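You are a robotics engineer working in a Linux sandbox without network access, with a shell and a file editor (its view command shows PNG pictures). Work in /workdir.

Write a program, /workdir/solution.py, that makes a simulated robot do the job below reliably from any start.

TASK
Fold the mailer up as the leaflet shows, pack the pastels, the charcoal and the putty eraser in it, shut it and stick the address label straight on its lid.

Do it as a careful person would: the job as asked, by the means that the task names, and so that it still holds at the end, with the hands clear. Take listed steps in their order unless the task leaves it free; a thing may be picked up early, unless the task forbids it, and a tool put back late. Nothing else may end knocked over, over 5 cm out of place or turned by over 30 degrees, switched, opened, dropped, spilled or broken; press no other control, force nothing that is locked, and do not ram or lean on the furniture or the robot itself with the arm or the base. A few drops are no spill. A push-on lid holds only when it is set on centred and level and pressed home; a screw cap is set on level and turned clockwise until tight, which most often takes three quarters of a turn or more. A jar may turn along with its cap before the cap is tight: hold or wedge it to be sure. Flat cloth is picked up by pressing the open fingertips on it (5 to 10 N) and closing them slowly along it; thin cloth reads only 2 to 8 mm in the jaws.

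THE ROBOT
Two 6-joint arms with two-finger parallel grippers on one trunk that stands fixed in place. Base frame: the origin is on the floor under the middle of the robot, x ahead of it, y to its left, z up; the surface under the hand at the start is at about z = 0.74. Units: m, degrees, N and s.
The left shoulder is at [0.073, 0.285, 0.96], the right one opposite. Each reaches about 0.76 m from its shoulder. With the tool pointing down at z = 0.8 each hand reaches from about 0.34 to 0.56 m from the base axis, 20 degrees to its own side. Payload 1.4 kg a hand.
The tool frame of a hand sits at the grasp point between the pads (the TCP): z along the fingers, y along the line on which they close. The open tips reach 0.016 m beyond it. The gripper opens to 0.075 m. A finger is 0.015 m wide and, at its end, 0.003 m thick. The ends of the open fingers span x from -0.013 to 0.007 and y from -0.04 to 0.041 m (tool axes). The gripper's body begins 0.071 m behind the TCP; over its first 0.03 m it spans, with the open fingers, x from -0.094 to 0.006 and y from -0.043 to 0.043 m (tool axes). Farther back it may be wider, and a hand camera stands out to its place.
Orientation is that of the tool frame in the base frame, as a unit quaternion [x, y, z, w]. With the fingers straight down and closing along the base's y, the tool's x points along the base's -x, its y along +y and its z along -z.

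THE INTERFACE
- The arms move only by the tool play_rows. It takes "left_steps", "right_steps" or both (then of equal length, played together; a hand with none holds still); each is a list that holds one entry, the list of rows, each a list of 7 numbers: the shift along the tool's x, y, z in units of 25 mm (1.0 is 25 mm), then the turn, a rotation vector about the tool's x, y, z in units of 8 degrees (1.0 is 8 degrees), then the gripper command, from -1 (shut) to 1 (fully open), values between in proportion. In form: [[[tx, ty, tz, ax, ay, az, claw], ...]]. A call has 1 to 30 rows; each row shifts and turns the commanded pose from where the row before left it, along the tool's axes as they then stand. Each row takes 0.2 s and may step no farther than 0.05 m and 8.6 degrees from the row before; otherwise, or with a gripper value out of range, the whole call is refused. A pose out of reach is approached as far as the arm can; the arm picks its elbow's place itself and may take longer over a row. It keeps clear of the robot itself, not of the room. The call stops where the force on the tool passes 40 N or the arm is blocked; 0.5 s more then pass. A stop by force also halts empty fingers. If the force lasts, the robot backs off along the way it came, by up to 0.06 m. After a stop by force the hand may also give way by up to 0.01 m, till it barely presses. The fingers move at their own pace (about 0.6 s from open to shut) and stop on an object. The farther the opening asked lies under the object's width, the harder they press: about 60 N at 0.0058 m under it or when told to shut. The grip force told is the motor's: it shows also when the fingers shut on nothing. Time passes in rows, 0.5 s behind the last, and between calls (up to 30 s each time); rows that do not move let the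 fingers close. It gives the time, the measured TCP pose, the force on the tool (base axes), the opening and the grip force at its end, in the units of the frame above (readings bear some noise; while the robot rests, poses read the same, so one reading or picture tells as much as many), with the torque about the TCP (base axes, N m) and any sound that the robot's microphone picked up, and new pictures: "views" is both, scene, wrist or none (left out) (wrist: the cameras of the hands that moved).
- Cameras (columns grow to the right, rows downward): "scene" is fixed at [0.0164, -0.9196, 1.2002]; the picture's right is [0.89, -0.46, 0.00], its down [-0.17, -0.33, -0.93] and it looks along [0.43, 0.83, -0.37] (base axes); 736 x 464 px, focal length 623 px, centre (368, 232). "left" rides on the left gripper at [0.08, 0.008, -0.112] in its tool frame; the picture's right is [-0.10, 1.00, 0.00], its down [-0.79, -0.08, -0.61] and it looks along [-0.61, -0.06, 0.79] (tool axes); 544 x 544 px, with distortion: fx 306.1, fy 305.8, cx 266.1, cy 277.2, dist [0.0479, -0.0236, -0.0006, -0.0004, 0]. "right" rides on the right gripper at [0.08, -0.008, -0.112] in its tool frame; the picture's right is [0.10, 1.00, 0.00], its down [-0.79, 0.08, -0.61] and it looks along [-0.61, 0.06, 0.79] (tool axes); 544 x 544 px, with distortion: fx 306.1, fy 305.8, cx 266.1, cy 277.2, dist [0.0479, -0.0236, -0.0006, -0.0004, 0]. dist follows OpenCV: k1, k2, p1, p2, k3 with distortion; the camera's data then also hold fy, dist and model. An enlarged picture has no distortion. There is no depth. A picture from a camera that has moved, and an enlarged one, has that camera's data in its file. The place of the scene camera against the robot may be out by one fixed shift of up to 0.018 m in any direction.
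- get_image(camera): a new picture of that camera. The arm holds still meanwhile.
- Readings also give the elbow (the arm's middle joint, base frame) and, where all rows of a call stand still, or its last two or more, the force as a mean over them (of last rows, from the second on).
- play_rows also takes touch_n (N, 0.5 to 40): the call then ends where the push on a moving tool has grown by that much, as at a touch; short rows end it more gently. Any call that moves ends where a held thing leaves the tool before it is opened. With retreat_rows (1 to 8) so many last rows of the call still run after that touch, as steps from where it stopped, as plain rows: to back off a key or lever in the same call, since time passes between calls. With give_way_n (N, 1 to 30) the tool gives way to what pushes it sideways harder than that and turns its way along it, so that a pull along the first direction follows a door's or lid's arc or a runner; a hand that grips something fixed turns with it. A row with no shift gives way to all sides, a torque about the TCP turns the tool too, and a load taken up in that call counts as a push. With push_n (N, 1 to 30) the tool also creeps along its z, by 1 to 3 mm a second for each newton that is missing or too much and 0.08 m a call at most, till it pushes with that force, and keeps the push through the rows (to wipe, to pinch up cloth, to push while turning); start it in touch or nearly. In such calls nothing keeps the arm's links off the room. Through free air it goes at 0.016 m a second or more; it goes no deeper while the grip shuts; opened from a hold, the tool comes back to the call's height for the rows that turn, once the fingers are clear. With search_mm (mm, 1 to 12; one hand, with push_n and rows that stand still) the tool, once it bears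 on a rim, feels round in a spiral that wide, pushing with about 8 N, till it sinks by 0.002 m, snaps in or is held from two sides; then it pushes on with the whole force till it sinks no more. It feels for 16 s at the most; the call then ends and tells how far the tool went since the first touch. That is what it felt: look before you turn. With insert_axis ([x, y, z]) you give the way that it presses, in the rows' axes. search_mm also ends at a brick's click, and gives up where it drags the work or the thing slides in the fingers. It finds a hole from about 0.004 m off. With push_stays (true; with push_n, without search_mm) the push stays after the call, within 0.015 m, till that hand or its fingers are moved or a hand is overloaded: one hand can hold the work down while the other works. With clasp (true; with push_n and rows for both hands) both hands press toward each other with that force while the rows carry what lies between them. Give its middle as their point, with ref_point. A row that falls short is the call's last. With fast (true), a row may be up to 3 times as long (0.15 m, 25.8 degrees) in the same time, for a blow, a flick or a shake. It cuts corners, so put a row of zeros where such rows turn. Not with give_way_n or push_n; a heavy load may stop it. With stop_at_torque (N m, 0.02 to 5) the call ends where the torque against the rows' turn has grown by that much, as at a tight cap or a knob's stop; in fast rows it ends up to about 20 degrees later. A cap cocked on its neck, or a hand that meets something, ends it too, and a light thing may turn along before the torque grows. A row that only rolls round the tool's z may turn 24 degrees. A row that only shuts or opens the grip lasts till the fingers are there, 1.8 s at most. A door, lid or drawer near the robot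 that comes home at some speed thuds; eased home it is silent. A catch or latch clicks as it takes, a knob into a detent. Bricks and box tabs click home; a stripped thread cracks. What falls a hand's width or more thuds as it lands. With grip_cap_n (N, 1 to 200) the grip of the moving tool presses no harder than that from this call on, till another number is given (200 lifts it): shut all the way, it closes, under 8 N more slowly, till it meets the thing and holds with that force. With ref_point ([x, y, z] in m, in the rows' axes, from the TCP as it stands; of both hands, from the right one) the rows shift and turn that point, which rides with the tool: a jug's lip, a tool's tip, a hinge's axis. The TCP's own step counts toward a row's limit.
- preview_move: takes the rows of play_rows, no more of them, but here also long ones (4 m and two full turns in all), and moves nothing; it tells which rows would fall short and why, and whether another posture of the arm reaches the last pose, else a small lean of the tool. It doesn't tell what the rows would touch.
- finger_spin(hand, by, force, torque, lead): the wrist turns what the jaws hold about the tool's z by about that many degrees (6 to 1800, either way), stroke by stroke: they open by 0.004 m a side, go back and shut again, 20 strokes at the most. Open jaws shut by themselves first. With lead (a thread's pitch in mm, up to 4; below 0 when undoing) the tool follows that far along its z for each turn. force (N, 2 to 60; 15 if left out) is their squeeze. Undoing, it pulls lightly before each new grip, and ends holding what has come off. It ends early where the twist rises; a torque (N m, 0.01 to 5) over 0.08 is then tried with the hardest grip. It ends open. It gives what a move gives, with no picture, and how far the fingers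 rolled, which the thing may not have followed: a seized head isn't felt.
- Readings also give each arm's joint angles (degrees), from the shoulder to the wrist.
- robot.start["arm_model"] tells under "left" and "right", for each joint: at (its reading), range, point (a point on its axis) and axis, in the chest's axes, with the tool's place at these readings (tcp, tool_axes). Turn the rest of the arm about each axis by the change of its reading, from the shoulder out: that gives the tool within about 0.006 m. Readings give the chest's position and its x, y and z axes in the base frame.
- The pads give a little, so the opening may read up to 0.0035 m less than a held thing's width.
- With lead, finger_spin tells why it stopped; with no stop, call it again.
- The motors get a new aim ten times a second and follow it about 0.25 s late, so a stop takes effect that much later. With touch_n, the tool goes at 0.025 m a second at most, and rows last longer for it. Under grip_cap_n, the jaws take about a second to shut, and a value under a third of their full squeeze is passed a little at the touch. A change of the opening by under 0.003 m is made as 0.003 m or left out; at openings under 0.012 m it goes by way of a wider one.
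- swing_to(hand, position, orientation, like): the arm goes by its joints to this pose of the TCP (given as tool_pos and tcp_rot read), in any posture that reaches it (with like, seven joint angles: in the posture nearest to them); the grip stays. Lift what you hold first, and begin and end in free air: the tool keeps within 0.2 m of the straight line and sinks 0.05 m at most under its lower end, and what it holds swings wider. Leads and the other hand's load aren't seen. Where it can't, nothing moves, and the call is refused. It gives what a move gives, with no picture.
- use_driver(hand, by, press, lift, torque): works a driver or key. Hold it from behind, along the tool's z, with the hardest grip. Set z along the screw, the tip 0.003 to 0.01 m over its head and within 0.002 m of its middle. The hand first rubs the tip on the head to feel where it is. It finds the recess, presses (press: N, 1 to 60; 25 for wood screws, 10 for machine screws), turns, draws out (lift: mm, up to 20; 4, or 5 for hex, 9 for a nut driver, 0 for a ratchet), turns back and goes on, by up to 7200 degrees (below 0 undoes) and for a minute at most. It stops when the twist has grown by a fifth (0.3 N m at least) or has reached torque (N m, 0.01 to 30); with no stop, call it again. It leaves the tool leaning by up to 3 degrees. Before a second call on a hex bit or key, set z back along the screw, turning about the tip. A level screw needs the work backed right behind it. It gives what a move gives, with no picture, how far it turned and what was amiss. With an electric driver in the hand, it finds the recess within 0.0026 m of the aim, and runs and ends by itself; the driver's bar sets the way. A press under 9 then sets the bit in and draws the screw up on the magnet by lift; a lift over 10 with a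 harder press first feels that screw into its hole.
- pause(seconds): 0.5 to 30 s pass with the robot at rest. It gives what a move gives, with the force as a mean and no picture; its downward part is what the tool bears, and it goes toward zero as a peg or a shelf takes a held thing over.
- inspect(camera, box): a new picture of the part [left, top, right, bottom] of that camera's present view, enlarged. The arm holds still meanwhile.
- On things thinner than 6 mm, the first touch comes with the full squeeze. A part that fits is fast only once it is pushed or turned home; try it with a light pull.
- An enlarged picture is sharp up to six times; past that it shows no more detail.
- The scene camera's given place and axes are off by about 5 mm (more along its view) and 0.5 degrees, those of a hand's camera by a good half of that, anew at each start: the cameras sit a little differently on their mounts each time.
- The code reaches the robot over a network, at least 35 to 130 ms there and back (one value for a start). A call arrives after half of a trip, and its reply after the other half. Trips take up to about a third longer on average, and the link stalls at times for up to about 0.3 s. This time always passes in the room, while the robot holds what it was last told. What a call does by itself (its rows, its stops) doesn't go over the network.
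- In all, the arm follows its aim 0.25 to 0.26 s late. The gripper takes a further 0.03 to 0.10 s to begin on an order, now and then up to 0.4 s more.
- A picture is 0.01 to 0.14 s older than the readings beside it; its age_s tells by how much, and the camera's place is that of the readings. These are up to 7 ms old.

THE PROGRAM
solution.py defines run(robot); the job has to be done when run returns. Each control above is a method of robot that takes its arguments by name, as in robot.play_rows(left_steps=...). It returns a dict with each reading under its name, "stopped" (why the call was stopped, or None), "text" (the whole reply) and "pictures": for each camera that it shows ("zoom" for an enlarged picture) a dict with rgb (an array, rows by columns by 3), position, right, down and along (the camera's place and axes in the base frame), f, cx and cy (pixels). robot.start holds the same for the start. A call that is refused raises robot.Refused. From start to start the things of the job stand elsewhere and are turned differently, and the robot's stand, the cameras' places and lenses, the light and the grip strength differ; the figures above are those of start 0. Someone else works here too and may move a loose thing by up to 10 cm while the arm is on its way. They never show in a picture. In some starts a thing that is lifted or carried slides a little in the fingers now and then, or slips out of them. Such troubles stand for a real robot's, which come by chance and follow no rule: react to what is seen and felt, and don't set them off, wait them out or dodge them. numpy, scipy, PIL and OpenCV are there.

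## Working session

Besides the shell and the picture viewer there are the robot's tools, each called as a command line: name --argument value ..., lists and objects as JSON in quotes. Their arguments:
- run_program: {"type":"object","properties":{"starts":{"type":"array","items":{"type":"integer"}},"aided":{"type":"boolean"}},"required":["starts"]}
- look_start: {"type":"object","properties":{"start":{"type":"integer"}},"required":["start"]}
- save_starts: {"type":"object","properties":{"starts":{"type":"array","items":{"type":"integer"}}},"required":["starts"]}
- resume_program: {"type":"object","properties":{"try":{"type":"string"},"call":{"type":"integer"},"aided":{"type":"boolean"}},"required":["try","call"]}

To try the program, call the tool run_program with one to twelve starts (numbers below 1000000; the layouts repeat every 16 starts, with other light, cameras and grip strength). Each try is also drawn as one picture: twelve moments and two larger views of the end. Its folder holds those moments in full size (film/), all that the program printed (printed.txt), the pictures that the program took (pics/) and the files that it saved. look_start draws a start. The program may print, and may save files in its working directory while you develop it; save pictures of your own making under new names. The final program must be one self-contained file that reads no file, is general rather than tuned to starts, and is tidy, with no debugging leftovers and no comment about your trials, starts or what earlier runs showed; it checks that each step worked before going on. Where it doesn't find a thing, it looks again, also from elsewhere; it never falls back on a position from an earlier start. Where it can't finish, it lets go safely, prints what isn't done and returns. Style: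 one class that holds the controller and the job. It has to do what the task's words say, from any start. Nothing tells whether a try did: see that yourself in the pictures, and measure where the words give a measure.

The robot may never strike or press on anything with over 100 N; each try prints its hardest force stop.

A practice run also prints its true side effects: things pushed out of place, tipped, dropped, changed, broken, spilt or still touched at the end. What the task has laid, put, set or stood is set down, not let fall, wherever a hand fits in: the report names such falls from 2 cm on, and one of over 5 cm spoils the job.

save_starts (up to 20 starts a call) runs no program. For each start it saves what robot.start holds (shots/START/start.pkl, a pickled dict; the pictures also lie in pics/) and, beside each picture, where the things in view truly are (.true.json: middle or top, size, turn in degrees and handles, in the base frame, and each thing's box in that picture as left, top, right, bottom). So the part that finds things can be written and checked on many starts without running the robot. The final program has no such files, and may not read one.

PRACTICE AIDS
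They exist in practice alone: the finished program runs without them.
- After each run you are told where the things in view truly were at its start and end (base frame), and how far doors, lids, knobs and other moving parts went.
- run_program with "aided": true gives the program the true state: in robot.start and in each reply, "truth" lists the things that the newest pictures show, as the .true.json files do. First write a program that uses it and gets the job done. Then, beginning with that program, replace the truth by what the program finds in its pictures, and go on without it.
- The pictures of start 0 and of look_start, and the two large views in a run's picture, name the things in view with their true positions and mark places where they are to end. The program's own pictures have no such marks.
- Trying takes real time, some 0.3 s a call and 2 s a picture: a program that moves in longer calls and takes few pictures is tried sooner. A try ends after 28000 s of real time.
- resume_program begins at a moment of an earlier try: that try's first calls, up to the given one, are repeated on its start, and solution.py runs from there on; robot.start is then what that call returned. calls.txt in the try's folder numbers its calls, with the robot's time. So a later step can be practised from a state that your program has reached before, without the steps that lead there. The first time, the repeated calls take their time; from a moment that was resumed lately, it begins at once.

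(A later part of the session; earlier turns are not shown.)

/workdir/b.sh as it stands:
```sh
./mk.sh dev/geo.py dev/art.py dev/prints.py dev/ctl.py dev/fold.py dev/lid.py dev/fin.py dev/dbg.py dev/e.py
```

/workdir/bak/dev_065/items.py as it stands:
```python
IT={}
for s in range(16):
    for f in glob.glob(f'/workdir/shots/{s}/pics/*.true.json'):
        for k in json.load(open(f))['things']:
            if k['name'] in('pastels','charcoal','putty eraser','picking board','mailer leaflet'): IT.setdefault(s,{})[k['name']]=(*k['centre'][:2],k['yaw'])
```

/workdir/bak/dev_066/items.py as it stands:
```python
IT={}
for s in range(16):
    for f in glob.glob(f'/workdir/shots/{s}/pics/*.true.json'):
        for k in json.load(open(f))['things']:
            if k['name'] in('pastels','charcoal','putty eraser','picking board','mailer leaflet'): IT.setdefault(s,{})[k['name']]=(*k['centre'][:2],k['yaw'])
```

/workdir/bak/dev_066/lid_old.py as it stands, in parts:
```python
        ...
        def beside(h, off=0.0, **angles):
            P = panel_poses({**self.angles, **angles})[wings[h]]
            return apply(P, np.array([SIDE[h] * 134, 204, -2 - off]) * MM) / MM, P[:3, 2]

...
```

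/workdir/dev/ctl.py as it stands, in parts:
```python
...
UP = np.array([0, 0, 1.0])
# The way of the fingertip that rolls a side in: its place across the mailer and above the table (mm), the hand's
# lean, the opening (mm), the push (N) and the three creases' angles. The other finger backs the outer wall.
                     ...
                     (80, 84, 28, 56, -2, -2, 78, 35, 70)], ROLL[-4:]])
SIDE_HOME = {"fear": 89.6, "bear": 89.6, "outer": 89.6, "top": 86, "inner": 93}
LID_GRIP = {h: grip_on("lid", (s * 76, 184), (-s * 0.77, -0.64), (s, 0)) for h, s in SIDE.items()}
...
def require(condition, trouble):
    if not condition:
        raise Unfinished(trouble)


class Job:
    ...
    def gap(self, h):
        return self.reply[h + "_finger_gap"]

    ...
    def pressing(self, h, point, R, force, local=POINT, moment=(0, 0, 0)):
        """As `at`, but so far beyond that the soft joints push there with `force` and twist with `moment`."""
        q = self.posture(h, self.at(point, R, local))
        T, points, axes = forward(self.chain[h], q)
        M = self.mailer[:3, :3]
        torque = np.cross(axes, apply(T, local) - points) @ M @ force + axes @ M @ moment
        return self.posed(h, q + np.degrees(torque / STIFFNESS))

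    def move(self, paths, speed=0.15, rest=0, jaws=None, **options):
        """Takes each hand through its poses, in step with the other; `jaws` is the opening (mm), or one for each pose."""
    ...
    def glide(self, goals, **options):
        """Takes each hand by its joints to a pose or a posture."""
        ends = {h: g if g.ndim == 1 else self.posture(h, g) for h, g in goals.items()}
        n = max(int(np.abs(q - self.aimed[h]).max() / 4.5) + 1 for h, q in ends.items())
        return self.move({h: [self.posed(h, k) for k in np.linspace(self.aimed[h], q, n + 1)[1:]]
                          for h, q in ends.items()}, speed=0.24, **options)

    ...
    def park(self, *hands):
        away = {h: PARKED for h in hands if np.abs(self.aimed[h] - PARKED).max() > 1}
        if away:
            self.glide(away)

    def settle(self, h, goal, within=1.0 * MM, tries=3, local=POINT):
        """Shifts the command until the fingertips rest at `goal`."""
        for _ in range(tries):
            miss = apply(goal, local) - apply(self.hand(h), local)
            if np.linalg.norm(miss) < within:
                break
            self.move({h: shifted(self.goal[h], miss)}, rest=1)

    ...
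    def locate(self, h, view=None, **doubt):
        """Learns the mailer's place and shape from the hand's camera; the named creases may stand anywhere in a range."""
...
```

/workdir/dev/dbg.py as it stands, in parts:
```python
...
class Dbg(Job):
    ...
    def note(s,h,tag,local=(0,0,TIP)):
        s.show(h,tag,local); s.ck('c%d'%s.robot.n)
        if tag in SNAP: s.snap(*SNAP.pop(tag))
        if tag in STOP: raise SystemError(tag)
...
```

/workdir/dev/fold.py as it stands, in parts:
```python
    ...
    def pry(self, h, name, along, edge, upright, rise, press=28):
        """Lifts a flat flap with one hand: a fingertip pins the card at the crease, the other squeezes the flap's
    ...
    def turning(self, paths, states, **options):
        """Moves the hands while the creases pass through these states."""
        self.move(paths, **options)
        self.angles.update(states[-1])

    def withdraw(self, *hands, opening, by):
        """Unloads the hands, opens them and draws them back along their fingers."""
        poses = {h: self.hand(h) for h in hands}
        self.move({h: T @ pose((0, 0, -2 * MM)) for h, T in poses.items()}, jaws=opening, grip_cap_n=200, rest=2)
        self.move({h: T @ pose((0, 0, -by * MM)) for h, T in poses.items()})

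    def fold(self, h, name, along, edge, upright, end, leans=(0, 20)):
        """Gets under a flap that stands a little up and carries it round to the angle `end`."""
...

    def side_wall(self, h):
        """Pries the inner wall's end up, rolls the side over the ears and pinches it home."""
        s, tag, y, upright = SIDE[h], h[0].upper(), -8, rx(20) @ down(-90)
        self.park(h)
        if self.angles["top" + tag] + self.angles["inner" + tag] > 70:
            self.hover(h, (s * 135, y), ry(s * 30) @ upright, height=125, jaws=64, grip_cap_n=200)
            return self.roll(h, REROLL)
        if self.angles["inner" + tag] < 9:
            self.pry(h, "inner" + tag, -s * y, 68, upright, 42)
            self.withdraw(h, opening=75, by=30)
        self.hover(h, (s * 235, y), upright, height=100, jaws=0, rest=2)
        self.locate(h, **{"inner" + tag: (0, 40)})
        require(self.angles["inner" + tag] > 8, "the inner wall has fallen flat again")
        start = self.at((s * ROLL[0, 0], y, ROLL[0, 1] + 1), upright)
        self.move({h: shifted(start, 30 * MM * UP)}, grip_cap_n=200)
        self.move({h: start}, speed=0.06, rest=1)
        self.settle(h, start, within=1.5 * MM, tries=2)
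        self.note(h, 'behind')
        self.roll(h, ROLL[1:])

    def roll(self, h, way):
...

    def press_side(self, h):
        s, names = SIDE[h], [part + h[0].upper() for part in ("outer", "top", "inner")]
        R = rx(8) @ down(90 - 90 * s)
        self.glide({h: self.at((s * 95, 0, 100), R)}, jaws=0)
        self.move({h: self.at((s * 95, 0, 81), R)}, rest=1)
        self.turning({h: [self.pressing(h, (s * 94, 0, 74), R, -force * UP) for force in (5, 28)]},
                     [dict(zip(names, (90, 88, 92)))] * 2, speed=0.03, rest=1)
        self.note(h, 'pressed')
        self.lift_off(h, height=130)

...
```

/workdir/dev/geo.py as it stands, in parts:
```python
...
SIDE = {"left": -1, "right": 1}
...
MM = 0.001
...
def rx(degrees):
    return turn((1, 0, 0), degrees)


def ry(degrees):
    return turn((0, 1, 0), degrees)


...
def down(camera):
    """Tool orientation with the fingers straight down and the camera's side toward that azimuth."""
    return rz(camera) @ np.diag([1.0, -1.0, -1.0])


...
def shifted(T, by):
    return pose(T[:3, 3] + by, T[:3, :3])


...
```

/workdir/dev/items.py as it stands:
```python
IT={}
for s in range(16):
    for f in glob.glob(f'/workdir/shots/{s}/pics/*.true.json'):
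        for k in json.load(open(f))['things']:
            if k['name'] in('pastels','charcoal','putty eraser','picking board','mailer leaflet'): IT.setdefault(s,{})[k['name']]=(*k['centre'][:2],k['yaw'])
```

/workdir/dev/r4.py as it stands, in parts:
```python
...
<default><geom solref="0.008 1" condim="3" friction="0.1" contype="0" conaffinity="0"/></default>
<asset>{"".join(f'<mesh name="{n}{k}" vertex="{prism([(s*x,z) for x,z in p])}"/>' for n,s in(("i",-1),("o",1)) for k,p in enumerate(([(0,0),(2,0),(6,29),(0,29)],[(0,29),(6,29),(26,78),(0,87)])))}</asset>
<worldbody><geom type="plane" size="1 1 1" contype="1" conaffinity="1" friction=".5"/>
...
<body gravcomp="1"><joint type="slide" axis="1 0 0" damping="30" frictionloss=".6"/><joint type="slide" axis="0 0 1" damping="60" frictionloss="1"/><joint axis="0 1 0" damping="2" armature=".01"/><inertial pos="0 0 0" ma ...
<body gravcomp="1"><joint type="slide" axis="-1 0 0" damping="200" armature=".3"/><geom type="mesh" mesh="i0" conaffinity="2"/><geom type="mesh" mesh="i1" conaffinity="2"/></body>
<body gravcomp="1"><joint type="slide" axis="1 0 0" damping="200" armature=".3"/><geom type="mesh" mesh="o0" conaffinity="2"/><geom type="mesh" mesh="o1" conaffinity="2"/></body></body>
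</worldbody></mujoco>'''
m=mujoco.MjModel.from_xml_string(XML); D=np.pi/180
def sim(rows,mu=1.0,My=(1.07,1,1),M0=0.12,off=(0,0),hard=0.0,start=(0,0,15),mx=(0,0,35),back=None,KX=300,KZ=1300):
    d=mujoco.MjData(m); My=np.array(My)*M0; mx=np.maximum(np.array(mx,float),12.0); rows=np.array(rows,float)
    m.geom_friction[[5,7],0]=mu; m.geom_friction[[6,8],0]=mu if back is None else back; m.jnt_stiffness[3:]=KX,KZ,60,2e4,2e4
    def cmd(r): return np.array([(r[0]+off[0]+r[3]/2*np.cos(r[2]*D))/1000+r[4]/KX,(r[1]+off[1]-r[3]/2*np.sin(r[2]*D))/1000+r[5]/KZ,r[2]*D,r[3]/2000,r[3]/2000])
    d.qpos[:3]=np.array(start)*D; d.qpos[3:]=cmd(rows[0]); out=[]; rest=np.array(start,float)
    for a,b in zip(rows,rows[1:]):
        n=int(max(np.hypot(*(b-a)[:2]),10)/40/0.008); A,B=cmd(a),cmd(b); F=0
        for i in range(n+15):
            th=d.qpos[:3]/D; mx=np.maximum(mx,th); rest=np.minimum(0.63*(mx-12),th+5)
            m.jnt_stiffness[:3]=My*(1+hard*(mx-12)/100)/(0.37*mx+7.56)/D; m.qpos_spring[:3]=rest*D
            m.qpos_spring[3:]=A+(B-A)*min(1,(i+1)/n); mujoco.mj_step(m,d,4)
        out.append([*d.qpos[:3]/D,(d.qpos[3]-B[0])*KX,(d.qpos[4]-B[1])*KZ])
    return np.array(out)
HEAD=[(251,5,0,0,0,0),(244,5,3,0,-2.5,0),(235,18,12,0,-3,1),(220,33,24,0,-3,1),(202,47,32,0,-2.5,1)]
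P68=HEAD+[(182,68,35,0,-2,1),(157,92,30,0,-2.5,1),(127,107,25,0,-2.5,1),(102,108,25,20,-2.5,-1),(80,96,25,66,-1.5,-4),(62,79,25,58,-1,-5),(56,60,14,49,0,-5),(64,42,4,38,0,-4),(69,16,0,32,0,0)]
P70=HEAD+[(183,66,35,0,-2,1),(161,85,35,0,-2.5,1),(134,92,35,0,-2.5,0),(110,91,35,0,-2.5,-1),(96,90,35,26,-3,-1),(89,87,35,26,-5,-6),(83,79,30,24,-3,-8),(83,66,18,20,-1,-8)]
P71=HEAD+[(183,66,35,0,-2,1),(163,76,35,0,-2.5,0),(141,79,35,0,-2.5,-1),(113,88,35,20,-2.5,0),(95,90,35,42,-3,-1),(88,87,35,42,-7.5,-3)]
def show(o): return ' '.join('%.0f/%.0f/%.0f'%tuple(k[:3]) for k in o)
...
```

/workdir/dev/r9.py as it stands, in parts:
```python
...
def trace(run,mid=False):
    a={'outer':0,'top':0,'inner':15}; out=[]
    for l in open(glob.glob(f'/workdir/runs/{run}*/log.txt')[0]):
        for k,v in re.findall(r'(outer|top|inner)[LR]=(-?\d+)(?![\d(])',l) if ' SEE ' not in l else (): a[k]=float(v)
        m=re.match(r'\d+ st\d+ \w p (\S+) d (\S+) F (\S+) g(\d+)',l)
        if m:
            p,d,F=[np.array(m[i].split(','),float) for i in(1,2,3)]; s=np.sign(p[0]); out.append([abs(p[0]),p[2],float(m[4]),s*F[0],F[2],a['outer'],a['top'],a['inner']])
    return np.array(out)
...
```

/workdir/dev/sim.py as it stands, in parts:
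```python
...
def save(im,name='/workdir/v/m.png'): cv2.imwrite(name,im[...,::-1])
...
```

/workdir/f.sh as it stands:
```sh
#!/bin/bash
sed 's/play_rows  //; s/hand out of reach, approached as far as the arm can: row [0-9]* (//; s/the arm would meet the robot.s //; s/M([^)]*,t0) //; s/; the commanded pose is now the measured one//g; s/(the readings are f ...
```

```bash
cd /workdir; cat > dev/r11.py <<'E'
import sys; sys.path.insert(0,'dev')
from r4 import *
from multiprocessing import Pool
def cases(n,seed):
    r=np.random.default_rng(seed)
    return [dict(mu=r.choice([0.3,0.45,0.6,0.75]),My=(r.uniform(1.07,1.3),r.uniform(1.08,1.3),1),M0=r.uniform(.08,.15),off=(r.uniform(-7,7),r.uniform(-4,4)),hard=r.uniform(-.02,.1),start=(0,0,r.uniform(13,17)),back=r.choice([0.3,.7]),KX=r.uniform(230,400)) for _ in range(n)]
def one(a): return sim(a[0],**a[1])
def ev(P,n=160,shown=4):
    P=np.array(P,float); C=cases(n,999)
    with Pool(2) as p: O=p.map(one,[(P,c) for c in C])
    off=[o[-1,1]+o[-1,2]<110 for o in O]; hp=[o[:,1].max()<75 and not f for o,f in zip(O,off)]; rv=[o[-1,1]>115 and not f for o,f in zip(O,off)]; fz=[np.abs(o[1:,4]).max()>22 and not f for o,f in zip(O,off)]
    print('off',sum(off),'hairpin',sum(hp),'reverse',sum(rv),'force',sum(fz),'fx %.1f'%np.percentile([np.abs(o[:,3]).max() for o in O],90),'top',np.percentile([o[-1,1] for o in O],[5,25,50,75,95]).round())
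    for c,o,b in [(c,o,b) for c,o,*b in zip(C,O,off,hp,rv,fz) if any(b)][:shown]:
        print('  mu',c['mu'],np.round(c['My'][1],2),np.round(c['off']),'%.2f'%c['M0'],show(o[7:]),np.abs(o[1:,4]).argmax())
H=HEAD[:3]+[(220,34,24,0,-3,1),(201,46,34,0,-2.5,1)]
P73=H+[(188,31,35,0,-2,-1),(179,57,35,0,-2,1),(158,81,35,0,-2.5,1),(128,95,30,0,-2.5,0),(104,98,28,20,-2.5,-1),(72,88,28,53,-3,-3),(59,74,24,56,-2,-4),(59,57,14,51,-1,-4),(63,39,4,42,0,-3),(69,16,0,32,0,0)]
C=H+[(186,27,35,0,-2,-1),(177,55,35,0,-2,1),(157,77,35,0,-2.5,1),(130,90,35,0,-2.5,0),(108,92,38,25,-2.5,-1),(86,88,40,44,-3,-2),(79,81,40,29,-3,-6),(76,70,33,28,-4,-8),(74,58,25,29,-4,-8),(74,38,10,28,-4,-6),(73,16,0,28,-2,-2)]
C2=H+[(186,27,35,0,-2,-1),(177,55,35,0,-2,1),(157,77,35,0,-2.5,1),(130,90,35,0,-2.5,0),(108,92,35,25,-2.5,-1),(86,88,35,44,-3,-2),(78,80,35,28,-3,-6),(76,70,30,27,-4,-8),(75,58,24,27,-4,-8),(74,38,10,27,-4,-6),(73,16,0,28,-2,-2)]
if __name__=='__main__':
    for P in(P73,C,C2): ev(P)
E
time python3 dev/r11.py
```

```text
off 0 hairpin 131 reverse 0 force 0 fx 5.5 top [12. 30. 51. 69. 85.]
  mu 0.75 1.24 [-5.  3.] 0.13 67/4/35 82/4/34 90/12/51 90/36/56 90/35/80 88/34/102 90/31/124 9
  mu 0.6 1.21 [ 2. -0.] 0.12 63/5/35 78/5/36 90/14/51 90/45/52 87/55/67 86/53/88 89/53/106 9
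  mu 0.3 1.19 [-1. -1.] 0.09 66/4/34 81/5/34 90/21/50 90/33/67 83/32/92 86/31/109 90/31/127 8
  mu 0.3 1.15 [2. 3.] 0.09 61/6/38 76/7/39 90/15/48 90/43/50 80/54/67 85/53/85 88/53/105 9
off 5 hairpin 65 reverse 0 force 1 fx 6.1 top [ 13.  53.  76.  94. 103.]
  mu 0.75 1.24 [-5.  3.] 0.13 66/4/36 79/5/37 90/8/43 90/13/62 90/13/89 90/13/112 90/12/134 90/13/143 11
  mu 0.75 1.23 [1. 0.] 0.10 61/6/39 74/7/42 90/9/46 90/17/69 90/35/78 90/56/78 90/56/96 90/54/108 10
  mu 0.75 1.25 [ 6. -2.] 0.11 56/6/37 69/8/43 86/10/49 89/10/81 90/12/108 90/11/126 90/11/141 90/14/145 10
  mu 0.3 1.22 [2. 1.] 0.13 60/5/35 76/5/34 90/6/36 90/12/45 90/57/49 90/74/58 88/70/83 90/69/92 9
off 5 hairpin 62 reverse 0 force 1 fx 6.0 top [ 14.  47.  77.  93. 103.]
  mu 0.75 1.24 [-5.  3.] 0.13 66/4/36 79/5/37 90/8/44 90/15/63 90/15/86 90/15/112 90/14/134 90/15/142 10
  mu 0.75 1.23 [1. 0.] 0.10 61/6/39 74/7/42 90/9/46 90/19/70 90/34/79 90/58/78 90/58/96 90/55/106 10
  mu 0.75 1.25 [ 6. -2.] 0.11 56/6/37 69/8/43 86/10/51 90/10/84 90/11/109 90/10/128 90/10/142 90/14/145 10
  mu 0.3 1.13 [ 4. -3.] 0.14 62/4/30 77/3/28 90/6/32 91/9/32 91/6/26 90/0/22 91/5/22 91/7/22 10
real	0m18.111s
user	0m35.015s
sys	0m0.147s
```

```bash
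cd /workdir; cat runs/069*/log.txt | ./f.sh 170 | tail -22; grep -n "def crease_moment" -A12 dev/geo.py; grep -n '"outer\|"top\|"inner' dev/geo.py
```

```text
231 eased r p 91.4,-8.7,14.8 d 3,1,0 F -1,-0,0 g18 topR=51
232 leant r p 90.2,29.0,26.2 d 3,7,4 F -1,0,0 g18 innerR=125 topR=44
232 leant r p 91.9,-32.0,88.4 d 1,5,2 F -1,0,0 g18 
233 shut r p 93.6,29.6,25.9 d 2,-1,-1 F -2,2,-1 g10 innerR=123 topR=54
CK 233
234 f5 r p 93.8,-34.6,80.5 d 3,-6,-6 F 1,-4,15 g9 innerR=118 topR=61
235 f12 r p 94.1,-35.0,80.1 d 5,-11,-9 F -2,-7,25 g9 
236 f20 r p 94.2,-36.4,77.4 d 8,-17,-11 F 0,-6,26 g9 
237 f28 r p 95.3,-37.6,76.2 d 10,-24,-14 F -2,-6,26 g8 
238 cap20 r p 95.3,-37.6,76.2 d 10,-24,-14 F -1,-5,26 g8 
239 cap5 r p 95.3,-37.6,76.2 d 10,-24,-14 F -2,-5,26 g9 
171:def crease_moment(name, angle, rest=0.0):
172-    """What it takes (N m) to bend a crease from where it rests to this angle."""
173-    give = angle - rest
174-    return PANELS[name].stiffness * np.sign(give) * min(abs(give), max(20, abs(angle) / 2))
175-
176-
177-def grip_on(panel, point, along, camera):
178-    """A pinch on a panel's faces: the fingertips' place (mm), their way and the camera's side, on the flat blank."""
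179-    return SimpleNamespace(panel=panel, pose=pose((point[0] * MM, point[1] * MM, CARD / 2),
180-                                                  aim((*along, 0), (*camera, 0))))
181-
182-
183-def blank_edges():
140:                ("outer", "base", 98.3, [(98.3, -60.2), (169.3, -60.2), (169.3, 60.2), (98.3, 60.2)]),
141:                ("top", "outer" + tag, 169.3, [(169.3, -56.2), (176, -56), (176, 56), (169.3, 56.2)]),
142:                ("inner", "top" + tag, 176, inner + [(x, -y) for x, y in inner[::-1]]),
```

```bash
cd /workdir; python3 - <<'E'
s=open('dev/r4.py').read()
s=s.replace('([(0,0),(2,0),(6,29),(0,29)],[(0,29),(6,29),(26,78),(0,87)])','([(0,0),(2,0),(2,25),(0,25)],[(0.3,29),(6,29),(26,78),(0.3,87)],[(0.3,2),(2,2),(6,29),(0.3,29)])')
s=s.replace('<geom type="mesh" mesh="i1" conaffinity="2"/>','<geom type="mesh" mesh="i1" conaffinity="2"/><geom type="mesh" mesh="i2" conaffinity="2"/>').replace('<geom type="mesh" mesh="o1" conaffinity="2"/>','<geom type="mesh" mesh="o1" conaffinity="2"/><geom type="mesh" mesh="o2" conaffinity="2"/>')
s=s.replace('m.geom_friction[[5,7],0]=mu; m.geom_friction[[6,8],0]','m.geom_friction[[5,8],0]=mu; m.geom_friction[[6,7,9,10],0]')
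open('dev/r4.py','w').write(s)
E
cat > dev/r12.py <<'E'
import sys; sys.path.insert(0,'dev')
from r11 import *
import r9
P72=HEAD[:3]+[(220,34,24,0,-3,1),(201,46,34,0,-2.5,1),(195,39,35,0,-2,-1),(178,55,35,0,-2,1),(158,81,35,0,-2.5,1),(128,95,30,0,-2.5,0),(104,98,28,20,-2.5,-1),(72,88,28,53,-3,-3),(60,75,24,56,-2,-4),(61,58,14,51,-1,-4),(65,39,4,40,0,-3),(69,16,0,32,0,0)]
T={k:r9.trace(k)[:,5:] for k in('068','070','071','072','073')}
R={'068':(P68,4,13),'070':(P70,4,10),'071':(P71,4,7),'072':(P72,5,13),'073':(P73,4,14)}
def f(a):
    mu,t,hard=a; e=[]
    for k,(P,i,j) in R.items():
        best=99
        for off in((-5,-2),(0,-2),(5,-2),(-5,1),(0,1),(5,1)):
            o=sim(P,mu,(t*1.05,t,1),off=off,hard=hard,back=0.4)
            if k=='072': o=o[1:]
            best=min(best,np.sqrt(((o[i:j]-T[k][i:j])**2).mean()))
        e.append(best)
    return e
if __name__=='__main__':
    A=[(mu,t,h) for mu in(.4,.6,.8,1,1.2) for t in(1.06,1.12,1.18,1.24,1.3) for h in(0,.1)]
    with Pool(2) as p: E=p.map(f,A)
    for i in np.argsort(np.mean(E,1))[:12]: print(A[i],np.round(E[i],1))
E
time python3 dev/r12.py
```

```text
multiprocessing.pool.RemoteTraceback: 
"""
Traceback (most recent call last):
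  File "/workdir/dev/r12.py", line 14, in f
    best=min(best,np.sqrt(((o[i:j]-T[k][i:j])**2).mean()))
                            ~~~~~~^~~~~~~~~~
ValueError: operands could not be broadcast together with shapes (9,5) (9,3) 
"""

The above exception was the direct cause of the following exception:

Traceback (most recent call last):
  File "/workdir/dev/r12.py", line 19, in <module>
    with Pool(2) as p: E=p.map(f,A)
                         ~~~~~^^^^^
ValueError: operands could not be broadcast together with shapes (9,5) (9,3) 

real	0m0.698s
user	0m0.989s
sys	0m0.086s
```

```bash
cd /workdir; sed -i 's/((o\[i:j\]-T/((o[i:j,:3]-T/' dev/r12.py; time python3 dev/r12.py 2>&1 | tail -14
```

```text
(0.6, 1.24, 0.1) [10.6 10.2  4.7  4.6  3.3]
(1, 1.24, 0) [ 7.7 16.1  4.5  4.7  3.7]
(0.8, 1.24, 0) [ 7.7 11.5  4.5 13.5  2.3]
(1.2, 1.24, 0) [ 7.7 17.5  4.5  5.2  5.3]
(1.2, 1.3, 0.1) [ 7.4 14.9  4.5  8.3  5.3]
(0.8, 1.18, 0) [ 8.5 11.7  4.6  3.7 11.9]
(1, 1.24, 0.1) [ 8.3 13.3  4.6  4.7  9.9]
(0.8, 1.24, 0.1) [ 8.6 13.   4.6  9.3  6. ]
(1.2, 1.24, 0.1) [ 8.5 13.7  4.6  3.9 12.3]
(1, 1.3, 0.1) [ 7.4 14.7  4.5 14.5  4.1]
(0.6, 1.24, 0) [ 8.7  9.5  4.5 20.3  3.2]
(0.8, 1.3, 0.1) [ 7.4 13.6  4.5 18.9  2.9]
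real	0m52.715s
user	1m33.511s
sys	0m0.059s
```

```bash
cd /workdir; python3 - <<'E'
s=open('dev/r11.py').read()
s=s.replace('mu=r.choice([0.3,0.45,0.6,0.75]),My=(r.uniform(1.07,1.3),r.uniform(1.08,1.3),1)','mu=r.choice([0.6,0.75,0.9,1.05]),My=(r.uniform(1.15,1.4),r.uniform(1.12,1.4),1)').replace('back=r.choice([0.3,.7])','back=r.choice([0.3,.6])')
open('dev/r11.py','w').write(s)
E
cat > dev/r13.py <<'E'
import sys,time; sys.path.insert(0,'dev')
from r11 import *
def cost1(P,c):
    o=sim(P,**c); ou,t,i=o[-1,:3]
    return min(max(0,88-t)/15,4)+min(max(0,t-112)/10,3)+min(max(0,145-t-i)/10,4)+min(max(0,85-ou)/10,3)+min(max(0,np.abs(o[1:,4]).max()-15)/8,3)+min(max(0,np.abs(o[:,3]).max()-7)/3,2)
P0=np.array(H+[(184,24,35,0,-2,-1),(176,52,35,0,-2,1),(156,76,35,0,-2.5,1),(128,91,33,0,-2.5,0),(104,95,30,22,-2.5,-1),(78,88,30,50,-4,-3),(70,78,28,48,-3,-5),(67,66,24,44,-3,-6),(65,53,16,41,-3,-6),(66,36,6,37,-3,-4),(70,16,0,32,-1,0)],float)
S=np.zeros_like(P0); S[5:-1,0]=2.5; S[5:-1,1]=1.7; S[10:-1,3]=2.5
def cost(a):
    P,seed=a; return np.mean([cost1(P,c) for c in cases(16,seed)])+0.00003*(np.diff(P[6:,:2],3,axis=0)**2).mean()
if __name__=='__main__':
    ev(P73,shown=0); ev(P0,shown=0)
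    P=P0; r=np.random.default_rng(0); t=time.time(); it=0
    with Pool(2) as pool:
        while time.time()-t<500:
            it+=1; E=r.normal(size=(10,)+P.shape)*S; E=np.concatenate([E,-E]); c=np.array(pool.map(cost,[(P+e,it+10) for e in E])); k=np.argsort(c)[:6]
            P=P+E[k].mean(0)*(1.2 if time.time()-t<340 else .5)
    P=np.round(P*2)/2; P[:,:4]=np.round(P[:,:4]); print(it,P[5:].tolist()); np.save('dev/roll.npy',P)
    ev(P,shown=8)
E
time python3 dev/r13.py
```

```text
off 0 hairpin 128 reverse 0 force 0 fx 5.8 top [10. 14. 37. 68. 85.]
off 0 hairpin 119 reverse 0 force 0 fx 6.5 top [10. 31. 55. 74. 90.]
37 [[188.0, 14.0, 35.0, 0.0, -2.0, -1.0], [166.0, 48.0, 35.0, 0.0, -2.0, 1.0], [146.0, 74.0, 35.0, 0.0, -2.5, 1.0], [128.0, 82.0, 33.0, 0.0, -2.5, 0.0], [110.0, 88.0, 30.0, 22.0, -2.5, -1.0], [91.0, 86.0, 30.0, 42.0, -4.0, -3.0], [76.0, 76.0, 28.0, 46.0, -3.0, -5.0], [86.0, 60.0, 24.0, 30.0, -3.0, -6.0], [77.0, 44.0, 16.0, 30.0, -3.0, -6.0], [64.0, 36.0, 6.0, 35.0, -3.0, -4.0], [70.0, 16.0, 0.0, 32.0, -1.0, 0.0]]
off 0 hairpin 34 reverse 0 force 0 fx 7.5 top [56. 72. 82. 90. 99.]
  mu 0.6 1.26 [-1. -1.] 0.09 69/2/29 82/3/30 90/9/41 90/47/47 85/69/64 87/69/80 90/67/79 89/67/92 9
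  mu 0.6 1.21 [2. 3.] 0.09 65/4/32 78/4/31 90/8/38 90/39/45 84/75/53 87/73/73 89/72/72 89/72/86 9
  mu 0.6 1.28 [ 4. -2.] 0.08 65/3/29 79/3/28 90/8/36 90/55/41 86/74/68 87/72/79 88/71/77 88/72/88 9
  mu 0.6 1.3 [-5.  3.] 0.09 72/2/29 83/3/31 90/9/43 90/37/51 87/53/74 90/52/93 90/52/91 90/52/104 12
  mu 0.6 1.39 [-2.  1.] 0.12 68/2/31 81/2/31 90/7/41 90/24/55 84/62/67 87/61/86 90/60/85 89/59/98 9
  mu 0.6 1.39 [-3.  1.] 0.09 72/2/28 83/2/30 90/8/42 90/39/51 84/48/83 87/46/101 90/46/98 90/47/110 9
  mu 0.75 1.35 [-4. -2.] 0.11 72/2/29 84/2/30 90/8/41 90/45/47 87/73/60 89/70/79 90/68/78 90/66/92 9
  mu 0.6 1.27 [-3. -0.] 0.09 70/3/31 83/3/31 90/9/44 90/44/51 86/66/67 88/65/84 90/63/82 90/63/95 9
real	8m46.594s
user	15m48.758s
sys	0m0.290s
```

```bash
cd /workdir; cat > dev/r14.py <<'E'
import sys; sys.path.insert(0,'dev')
from r11 import *
import r11
def inner(rows):
    return [(x-g/2*np.cos(l*D),z+g/2*np.sin(l*D),l,g,fx,fz) for x,z,l,g,fx,fz in rows]
RAISE=[(222,10,10,56,0,0),(216,11,12,56,-2.5,0),(207,27,18,56,-3,1),(196,44,26,50,-3,1),(181,59,32,46,-2.5,1),(163,79,30,44,-2,1),(136,100,20,44,-2.5,1),(105,112,10,44,-2.5,1),(82,115,5,44,-2.5,0),(135,105,20,50,0,0),(184,92,33,50,0,0)]
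def T(o,r=71): return 98.3+r*np.cos(o*D),1.5+r*np.sin(o*D)
CREASE=[(*T(40),35,40,0,0),(*T(40),35,0,0,0),(*T(38),10,0,1.5,-2),(*T(35),-15,0,1.5,-2.5),(*T(33),-38,0,1.5,-3),(*T(38),-3,0,0,0),(*T(38),-3,30,0,0),(152,135,0,30,0,0),(195,115,30,60,0,0)]
FORK=[(190,82,30,60,0,0),(135,72,30,60,-2,0),(105,72,28,56,-3,-1),(85,64,25,48,-3,-3),(82,50,16,42,-3,-4),(83,34,6,36,-2,-3),(86,16,0,32,-1,0)]
P=inner(RAISE+CREASE+FORK)
if __name__=='__main__':
    for mu,t in((.6,1.05),(.6,1.4),(1,1.24)): 
        o=sim(P,mu,(1.25,t,1),back=.4); print(show(o)); print(np.abs(o[:,3:]).max(0).round(1))
    ev(P,shown=5)
E
time python3 dev/r14.py
```

```text
-0/-0/14 1/4/21 6/7/27 11/10/32 26/8/27 46/8/27 67/6/23 79/5/22 54/2/17 41/-0/14 41/-0/14 40/7/8 38/28/15 34/56/15 31/81/16 36/53/4 42/44/15 42/44/15 42/44/15 42/44/15 56/63/24 75/64/24 87/70/27 90/86/32 90/106/34 90/106/50
[3.3 5.6]
-0/-0/14 1/3/22 6/6/28 12/8/33 27/6/27 48/5/26 68/4/22 80/4/22 54/1/17 42/-0/14 42/-0/14 40/6/10 39/22/20 34/51/20 31/76/21 36/50/7 42/40/15 42/40/15 42/40/15 42/40/15 58/58/26 78/59/27 90/64/30 90/71/48 89/69/76 89/67/91
[3.1 6.2]
-0/-0/14 1/3/22 1/7/31 8/10/35 20/10/37 40/10/36 61/8/32 76/7/29 53/1/19 39/-0/16 39/-0/16 40/6/9 38/24/19 34/52/20 31/77/21 36/51/6 39/41/16 39/41/16 39/41/16 39/41/16 53/61/30 72/62/30 82/66/34 89/73/46 90/79/64 89/77/82
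[4.3 6.9]
off 0 hairpin 69 reverse 0 force 9 fx 5.1 top [ 10.  59.  71.  79. 102.]
  mu 1.05 1.32 [-5.  3.] 0.13 80/4/27 55/1/21 42/-0/18 42/-0/18 44/7/4 43/25/13 39/53/14 36/74/19 40/48/5 42/39/18 42/39/18 42/39/18 42/39/18 56/56/31 76/56/31 88/56/32 90/71/41 90/71/68 90/65/91 23
  mu 0.9 1.29 [ 2. -0.] 0.12 74/7/31 52/2/19 38/-0/16 38/-0/16 38/4/12 37/16/27 32/44/29 29/68/31 33/44/16 38/35/16 38/35/16 38/35/16 38/35/16 53/57/32 72/58/33 84/62/36 90/65/56 89/63/81 89/63/96 23
  mu 0.75 1.13 [4. 4.] 0.11 74/7/27 52/2/18 38/-0/14 38/-0/14 40/0/15 37/10/33 34/11/60 31/11/86 36/2/55 38/-0/47 38/-0/47 38/-0/47 38/-0/47 54/8/78 73/9/80 85/11/87 90/11/108 88/11/131 90/11/142 23
  mu 0.6 1.21 [2. 3.] 0.09 77/6/25 53/2/18 40/-0/14 40/-0/14 40/2/13 38/12/31 33/38/34 30/51/47 35/31/27 40/25/22 40/25/22 40/25/22 40/25/22 57/43/40 76/44/41 88/48/45 90/53/66 88/51/93 89/50/107 22
  mu 0.9 1.29 [ 5. -3.] 0.14 71/8/32 49/2/19 36/-0/15 36/-0/15 36/4/15 35/15/30 30/42/33 26/66/35 31/43/19 37/34/15 37/34/15 37/34/15 37/34/15 51/57/33 70/60/34 83/62/41 89/64/62 87/63/84 88/62/98 23
real	0m14.062s
user	0m26.673s
sys	0m0.085s
```

```bash
cd /workdir; cat > dev/r15.py <<'E'
import sys; sys.path.insert(0,'dev')
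from r14 import *
def crease(r,o,l):
    return [(*T(41,r),35,40,0,0),(*T(41,r),35,0,0,0),(*T(41+(o-41)/3,r),35+(l-35)/3,0,2,-3),(*T(41+(o-41)*2/3,r),35+(l-35)*2/3,0,2,-4),(*T(o,r),l,0,1.5,-5),(*T(45,r),-10,0,0,0),(*T(45,r),-10,30,0,0),(145,140,0,30,0,0),(200,115,30,60,0,0)]
FORK=[(195,78,30,60,0,0),(140,64,30,60,-2,0),(105,70,28,54,-3,-1),(86,62,25,44,-3,-3),(84,48,16,38,-3,-4),(85,33,6,34,-2,-3),(87,16,0,32,-1,0)]
if __name__=='__main__':
  for r,o,l in((66,33,-38),(66,15,-38),(63,15,-38),(69,15,-38),(66,8,-40)):
    P=inner(RAISE+crease(r,o,l)+FORK); O=sim(P,.9,(1.25,1.24,1),back=.4); print(r,o,l,show(O[11:])); ev(P,n=100,shown=0)
E
time python3 dev/r15.py
```

```text
66 33 -38 43/9/4 40/38/2 35/69/2 28/87/12 40/58/2 41/49/15 41/49/15 41/49/15 41/49/15 51/70/26 76/68/24 87/73/27 90/88/34 90/96/48 89/94/63
off 0 hairpin 2 reverse 0 force 2 fx 4.9 top [ 73.  78.  83.  93. 104.]
66 15 -38 43/9/4 35/44/2 22/81/1 11/99/18 39/60/1 41/55/15 41/55/15 41/55/15 41/55/15 51/73/24 73/72/23 80/77/26 88/92/33 90/99/45 89/95/62
off 0 hairpin 0 reverse 0 force 4 fx 4.9 top [ 85.  88.  92.  95. 103.]
63 15 -38 44/8/3 40/39/3 26/78/3 11/97/21 37/61/2 41/54/15 41/54/15 41/54/15 41/54/15 51/72/24 75/71/23 84/76/26 90/91/33 90/98/46 89/95/62
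off 0 hairpin 1 reverse 0 force 20 fx 5.4 top [ 86.  90.  94.  96. 104.]
69 15 -38 41/9/5 32/42/6 22/71/12 12/96/20 40/57/2 41/53/15 41/53/15 41/53/15 41/53/15 51/72/24 75/70/23 85/76/26 90/91/33 90/98/46 89/95/63
off 0 hairpin 10 reverse 0 force 0 fx 4.8 top [ 45.  86.  90.  94. 104.]
66 8 -40 43/9/4 32/47/2 16/79/10 4/103/23 38/61/1 41/58/15 41/58/15 41/58/15 41/58/15 51/74/23 69/75/23 80/78/25 88/93/31 90/101/43 89/98/59
off 0 hairpin 0 reverse 0 force 3 fx 5.0 top [ 90.  93.  96.  99. 104.]
real	0m47.039s
user	1m28.930s
sys	0m0.115s
```

```bash
cd /workdir; cp -r dev bak/dev_073 2>/dev/null; python3 - <<'E'
import re
s=open('dev/ctl.py').read()
a=s.index('# The way of the fingertip that rolls'); b=s.index('SIDE_HOME =')
s=s[:a]+'''# The ways of the fingertips that work on a side: their place across the mailer and above the table (mm), the hand's
# lean, the opening (mm), the push across and up (N), and the angles of the outer wall, the wall's top and the inner wall.
RAISING = np.array([
    (223, 10, 10, 56, 0, 0, 0, 0, 15), (216, 11, 12, 56, -2.5, 0, 0, 0, 16), (207, 27, 18, 56, -3, 1, 0, 3, 22),
    (196, 44, 26, 50, -3, 1, 2, 7, 31), (181, 59, 32, 46, -2.5, 1, 8, 10, 35), (163, 79, 30, 44, -2, 1, 20, 10, 37),
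    (136, 100, 20, 44, -2.5, 1, 40, 10, 36), (105, 112, 10, 44, -2.5, 1, 61, 8, 32), (82, 115, 5, 44, -2.5, 0, 76, 7, 29),
    (135, 105, 20, 50, 0, 0, 53, 1, 19), (184, 92, 33, 50, 0, 0, 39, 0, 16)], float)
CREASING = np.array([
    (148, 45, 35, 40, 0, 0, 39, 0, 16), (148, 45, 35, 0, 0, 0, 41, 9, 4), (154, 37, 11, 0, 2, -3, 33, 44, 2),
    (159, 28, -14, 0, 2, -4, 22, 80, 2), (162, 19, -38, 0, 1.5, -5, 12, 99, 17), (145, 48, -10, 0, 0, 0, 42, 57, 1),
    (145, 48, -10, 30, 0, 0, 42, 52, 10), (138, 95, -10, 40, 0, 0, 42, 52, 14), (140, 145, 0, 50, 0, 0, 42, 52, 14)], float)
ROLLING = np.array([
    (200, 120, 30, 60, 0, 0, 42, 52, 14), (195, 78, 30, 60, 0, 0, 42, 52, 14), (140, 64, 30, 60, -2, 0, 51, 73, 24),
    (105, 70, 28, 54, -3, -1, 73, 72, 23), (86, 62, 25, 44, -3, -3, 82, 77, 26), (84, 48, 16, 38, -3, -4, 88, 92, 33),
    (85, 33, 6, 34, -2, -3, 90, 95, 48), (87, 16, 0, 32, -1, 0, 90, 92, 66)], float)
OVER_SIDE = rx(20) @ down(-90)
'''+s[b:]
open('dev/ctl.py','w').write(s)
s=open('dev/fold.py').read()
a=s.index('    def side_wall(self, h):'); b=s.index('    def press_side(self, h):')
s=s[:a]+'''    def beside(self, h, x, z, lean, push=0, lift=0):
        s = SIDE[h]
        return self.pressing(h, (s * x, -8, z), ry(s * lean) @ OVER_SIDE, np.array([s * push, 0, lift]))

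    def trace(self, h, way, **options):
        names = [part + h[0].upper() for part in ("outer", "top", "inner")]
        self.turning({h: [self.beside(h, *row[:3], *row[4:6]) for row in way]}, [dict(zip(names, row[6:])) for row in way],
                     jaws=[row[3] for row in way], **options)

    def raise_side(self, h):
        """Pries the side's end up, gets a finger behind it and swings the whole side up."""
        name = "inner" + h[0].upper()
        if self.angles[name] < 9:
            self.pry(h, name, 8 * SIDE[h], 68, OVER_SIDE, 42)
            self.withdraw(h, opening=75, by=30)
        self.glide({h: self.beside(h, 225, 100, 0)}, jaws=56, grip_cap_n=200, rest=2)
        self.locate(h, **{name: (0, 40)})
        require(self.angles[name] > 8, "the inner wall has fallen flat again")
        start = self.beside(h, *RAISING[0, :3])
        self.move({h: shifted(start, 30 * MM * UP)})
        self.move({h: start}, speed=0.06, rest=1)
        self.settle(h, start, within=1.5 * MM, tries=2)
        self.note(h, 'behind')
        self.trace(h, RAISING[1:], speed=0.06)
        self.note(h, 'raised')

    def crease_side(self, h):
        """Pinches the side down to the crease at its top and bends it there, so that it will fold at both creases."""
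        self.glide({h: self.beside(h, *RAISING[-1, :3])})
        self.trace(h, CREASING[:1], speed=0.08, rest=1)
        self.settle(h, self.goal[h], within=1.5 * MM, tries=2)
        self.jaws(h, 0, rest=4)
        self.note(h, 'pinched')
        require(MM < self.gap(h) < 9 * MM, f"the fingers have missed the {h} side")
        self.trace(h, CREASING[1:], speed=0.06)
        self.note(h, 'creased')

    def roll_side(self, h):
        """One finger rolls the inner wall over the ears while the other backs the outer wall; both then squeeze it home."""
        self.glide({h: self.beside(h, *ROLLING[0, :3])}, jaws=60, grip_cap_n=200)
        self.trace(h, ROLLING[1:], speed=0.05, rest=3)
        self.note(h, 'forked')
        self.trace(h, [(95, 15, 0, 0, 0, 0, 90, 80, 100)], rest=5)
        self.note(h, 'squeezed')
        self.jaws(h, 0, grip_cap_n=14, rest=2)
        self.trace(h, [(95, 12, 0, 0, 0, -force, 90, 85, 95) for force in (10, 18)], speed=0.03, rest=1)
        self.note(h, 'slid')
        self.withdraw(h, opening=30, by=90)

    def side_wall(self, h):
        outer, top, inner = (self.angles[part + h[0].upper()] for part in ("outer", "top", "inner"))
        self.park(h)
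        if outer < 15:
            self.raise_side(h)
            self.crease_side(h)
        elif top + inner < 45:
            self.glide({h: self.beside(h, 215, 135, 33)}, jaws=60, grip_cap_n=200)
            self.crease_side(h)
        self.roll_side(h)

'''+s[b:]
open('dev/fold.py','w').write(s)
E
cat dev/t8.py | head -70
```

```text
"full dry run on layouts: t8.py first last layouts..."
__name__='x'; exec(open('/workdir/dev/t3.py').read()); exec(open('/workdir/dev/items.py').read())
LAB=[(.348,.33),(.348,.48),(.348,.28),(.398,.43),(.348,.43),(.298,.38),(.348,.43),(.448,.33),(.398,.43),(.348,.38),(.298,.33),(.398,.38),(.298,.38),(.398,.38),(.448,.43),(.298,.38)]
import os
a,b=map(int,sys.argv[1:3])
for s in map(int,sys.argv[3:]) if sys.argv[3:] else range(16):
    def f(j):
        j.L=LAB[s]; j.IT=IT[s]; j.home=None
        for i in range(1,b+1):
            if i==a: j.rec=[]
            j.steps()[i][1]()
    print(s,end=' '); trial(f,[tuple(np.round(POSES[s],3).tolist())],lim=dict(margin=4,hands=10,body=float(os.environ.get('BODY',42)),card=float(os.environ.get("CARD",-999)),leaflet=15,feeder=12))
```

```bash
cd /workdir; ./b.sh; time CARD=10 python3 dev/t8.py 6 7 2 10 5 1 7 14 2>&1 | cut -c1-420
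```

```text
built
2 (0.336, -0.048, -61.728)
   card -27 true_up:767<fold_ear<back_ear<side l wingL
   card -1 push_round:601<fold_ear<back_ear<side l bearL
   card -1 push_round:610<fold_ear<back_ear<side r bearR
   card -3 side:866 l wingL
   card -6 pry:482<raise_side<side_wall<side r fearR
   card -10 withdraw:534<raise_side<side_wall<side r fearR
   card -11 withdraw:535<raise_side<side_wall<side r fearR
   card 9 raise_side:794<side_wall<side r fearR
   card 4 raise_side:799<side_wall<side l innerL
   card -32 trace:785<raise_side<side_wall<side r innerR
   card -26 trace:785<crease_side<side_wall<side r innerR
   card -24 jaws:269<crease_side<side_wall<side r innerR
   card -34 trace:785<roll_side<side_wall<side r innerR
   card -15 jaws:269<roll_side<side_wall<side r fearR
   card 8 withdraw:534<roll_side<side_wall<side l fearL
   card 8 withdraw:535<roll_side<side_wall<side l fearL
   card 6 press_side:843<side r topR
   card -1 press_side:844<side l innerL
   card 4 lift_off:410<press_side<side l innerL
   card -9 pinch:578<clamp<side r front
   card -9 clamp:626<side r front
   card -9 clamp:627<side r front
   hands 0 trace:785<crease_side<side_wall<side 
10 (0.3, 0.011, -94.736)
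   card -27 true_up:767<fold_ear<back_ear<side r wingR
   card -1 push_round:601<fold_ear<back_ear<side r bearR
   card -1 push_round:610<fold_ear<back_ear<side l bearL
   feeder 7 push_round:612<fold_ear<back_ear<side l
   card -1 side:866 r wingR
   card -6 pry:482<raise_side<side_wall<side r fearR
   card -10 withdraw:534<raise_side<side_wall<side r fearR
   card -11 withdraw:535<raise_side<side_wall<side r fearR
   feeder 1 raise_side:799<side_wall<side l
   card 4 raise_side:799<side_wall<side l innerL
   feeder 4 trace:785<raise_side<side_wall<side l
   card -32 trace:785<raise_side<side_wall<side r innerR
   card -26 trace:785<crease_side<side_wall<side r innerR
   card -24 jaws:269<crease_side<side_wall<side r innerR
   card -34 trace:785<roll_side<side_wall<side r innerR
   card -15 jaws:269<roll_side<side_wall<side r fearR
   card 8 withdraw:534<roll_side<side_wall<side l fearL
   card 8 withdraw:535<roll_side<side_wall<side l fearL
   card 6 press_side:843<side r topR
   card -1 press_side:844<side l innerL
   card 4 lift_off:410<press_side<side l innerL
   leaflet 5 release:641<side r
   leaflet 14 release:642<side r
   card -9 pinch:578<clamp<side l front
   card -9 clamp:626<side l front
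   card -9 clamp:627<side l front
   hands 0 trace:785<crease_side<side_wall<side 
5 (0.252, 0.032, -71.665)
   card -27 true_up:767<fold_ear<back_ear<side r wingR
   card -1 push_round:601<fold_ear<back_ear<side r bearR
   card -1 push_round:610<fold_ear<back_ear<side l bearL
   feeder 7 push_round:612<fold_ear<back_ear<side l
   card -3 side:866 r wingR
   card -6 pry:482<raise_side<side_wall<side r fearR
   card -10 withdraw:534<raise_side<side_wall<side r fearR
   card -11 withdraw:535<raise_side<side_wall<side r fearR
   feeder 1 raise_side:799<side_wall<side l
   card 4 raise_side:799<side_wall<side l innerL
   feeder 4 trace:785<raise_side<side_wall<side l
   card -32 trace:785<raise_side<side_wall<side r innerR
   card -26 trace:785<crease_side<side_wall<side r innerR
   card -24 jaws:269<crease_side<side_wall<side r innerR
   card -34 trace:785<roll_side<side_wall<side r innerR
   card -15 jaws:269<roll_side<side_wall<side r fearR
   card 8 withdraw:534<roll_side<side_wall<side l fearL
   card 8 withdraw:535<roll_side<side_wall<side l fearL
   card 6 press_side:843<side r topR
   card -1 press_side:844<side l innerL
   card 4 lift_off:410<press_side<side l innerL
   leaflet 6 release:641<side r
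   leaflet 14 release:642<side r
   card -9 pinch:578<clamp<side l front
   card -9 clamp:626<side l front
   card -9 clamp:627<side l front
   hands 0 trace:785<crease_side<side_wall<side 
1 (0.401, 0.117, -87.878)
   card -27 true_up:767<fold_ear<back_ear<side r wingR
   card -1 push_round:601<fold_ear<back_ear<side r bearR
   card -1 push_round:610<fold_ear<back_ear<side l bearL
   card -4 side:866 r wingR
   card -6 pry:482<raise_side<side_wall<side r fearR
   card -10 withdraw:534<raise_side<side_wall<side r fearR
   card -11 withdraw:535<raise_side<side_wall<side r fearR
   card 7 raise_side:794<side_wall<side l fearL
   feeder 1 raise_side:799<side_wall<side l
   card 4 raise_side:799<side_wall<side l innerL
   feeder 4 trace:785<raise_side<side_wall<side l
   card -32 trace:785<raise_side<side_wall<side r innerR
   card -26 trace:785<crease_side<side_wall<side r innerR
   card -24 jaws:269<crease_side<side_wall<side r innerR
   card -34 trace:785<roll_side<side_wall<side r innerR
   card -15 jaws:269<roll_side<side_wall<side r fearR
   card 8 withdraw:534<roll_side<side_wall<side l fearL
   card 8 withdraw:535<roll_side<side_wall<side l fearL
   card 6 press_side:843<side r topR
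   card -1 press_side:844<side l innerL
   card 4 lift_off:410<press_side<side r innerR
   card -9 pinch:578<clamp<side l front
   card -9 clamp:626<side l front
   card -9 clamp:627<side l front
   hands 0 trace:785<crease_side<side_wall<side 
7 (0.454, -0.063, -57.168)
   card -27 true_up:767<fold_ear<back_ear<side l wingL
   card -1 push_round:601<fold_ear<back_ear<side l bearL
   card -1 push_round:610<fold_ear<back_ear<side r bearR
   card -1 side:866 l wingL
   card -6 pry:482<raise_side<side_wall<side r fearR
   card -10 withdraw:534<raise_side<side_wall<side r fearR
   card -11 withdraw:535<raise_side<side_wall<side r fearR
   card 4 raise_side:799<side_wall<side l innerL
   card -32 trace:785<raise_side<side_wall<side r innerR
   card -26 trace:785<crease_side<side_wall<side r innerR
   card -24 jaws:269<crease_side<side_wall<side r innerR
   card -34 trace:785<roll_side<side_wall<side r innerR
   card -15 jaws:269<roll_side<side_wall<side r fearR
   card 8 withdraw:534<roll_side<side_wall<side l fearL
   card 8 withdraw:535<roll_side<side_wall<side l fearL
   card 6 press_side:843<side r topR
   card -1 press_side:844<side l innerL
   card 4 lift_off:410<press_side<side l innerL
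   card -9 pinch:578<clamp<side r front
   card -9 clamp:626<side r front
   card -9 clamp:627<side r front
   hands 0 trace:785<crease_side<side_wall<side 
14 (0.439, 0.079, -70.661)
   card -27 true_up:767<fold_ear<back_ear<side r wingR
   feeder 5 push_round:594<fold_ear<back_ear<side l
   feeder 11 push_round:595<fold_ear<back_ear<side l
   card -1 push_round:601<fold_ear<back_ear<side r bearR
   card -1 push_round:610<fold_ear<back_ear<side l bearL
   card -3 side:866 r wingR
   card -6 pry:482<raise_side<side_wall<side r fearR
   card -10 withdraw:534<raise_side<side_wall<side r fearR
   card -11 withdraw:535<raise_side<side_wall<side r fearR
   card 8 raise_side:794<side_wall<side r fearR
   card 4 raise_side:799<side_wall<side l innerL
   card -32 trace:785<raise_side<side_wall<side r innerR
   card -26 trace:785<crease_side<side_wall<side r innerR
   card -24 jaws:269<crease_side<side_wall<side r innerR
   card -34 trace:785<roll_side<side_wall<side r innerR
   card -15 jaws:269<roll_side<side_wall<side r fearR
   card 8 withdraw:534<roll_side<side_wall<side l fearL
   card 8 withdraw:535<roll_side<side_wall<side l fearL
   card 6 press_side:843<side r topR
   card -1 press_side:844<side l innerL
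   card 4 lift_off:410<press_side<side r innerR
   card -9 pinch:578<clamp<side l front
   card -9 clamp:626<side l front
   card -9 clamp:627<side l front
   hands 0 trace:785<crease_side<side_wall<side 
real	1m3.816s
user	1m2.532s
sys	0m0.982s
```

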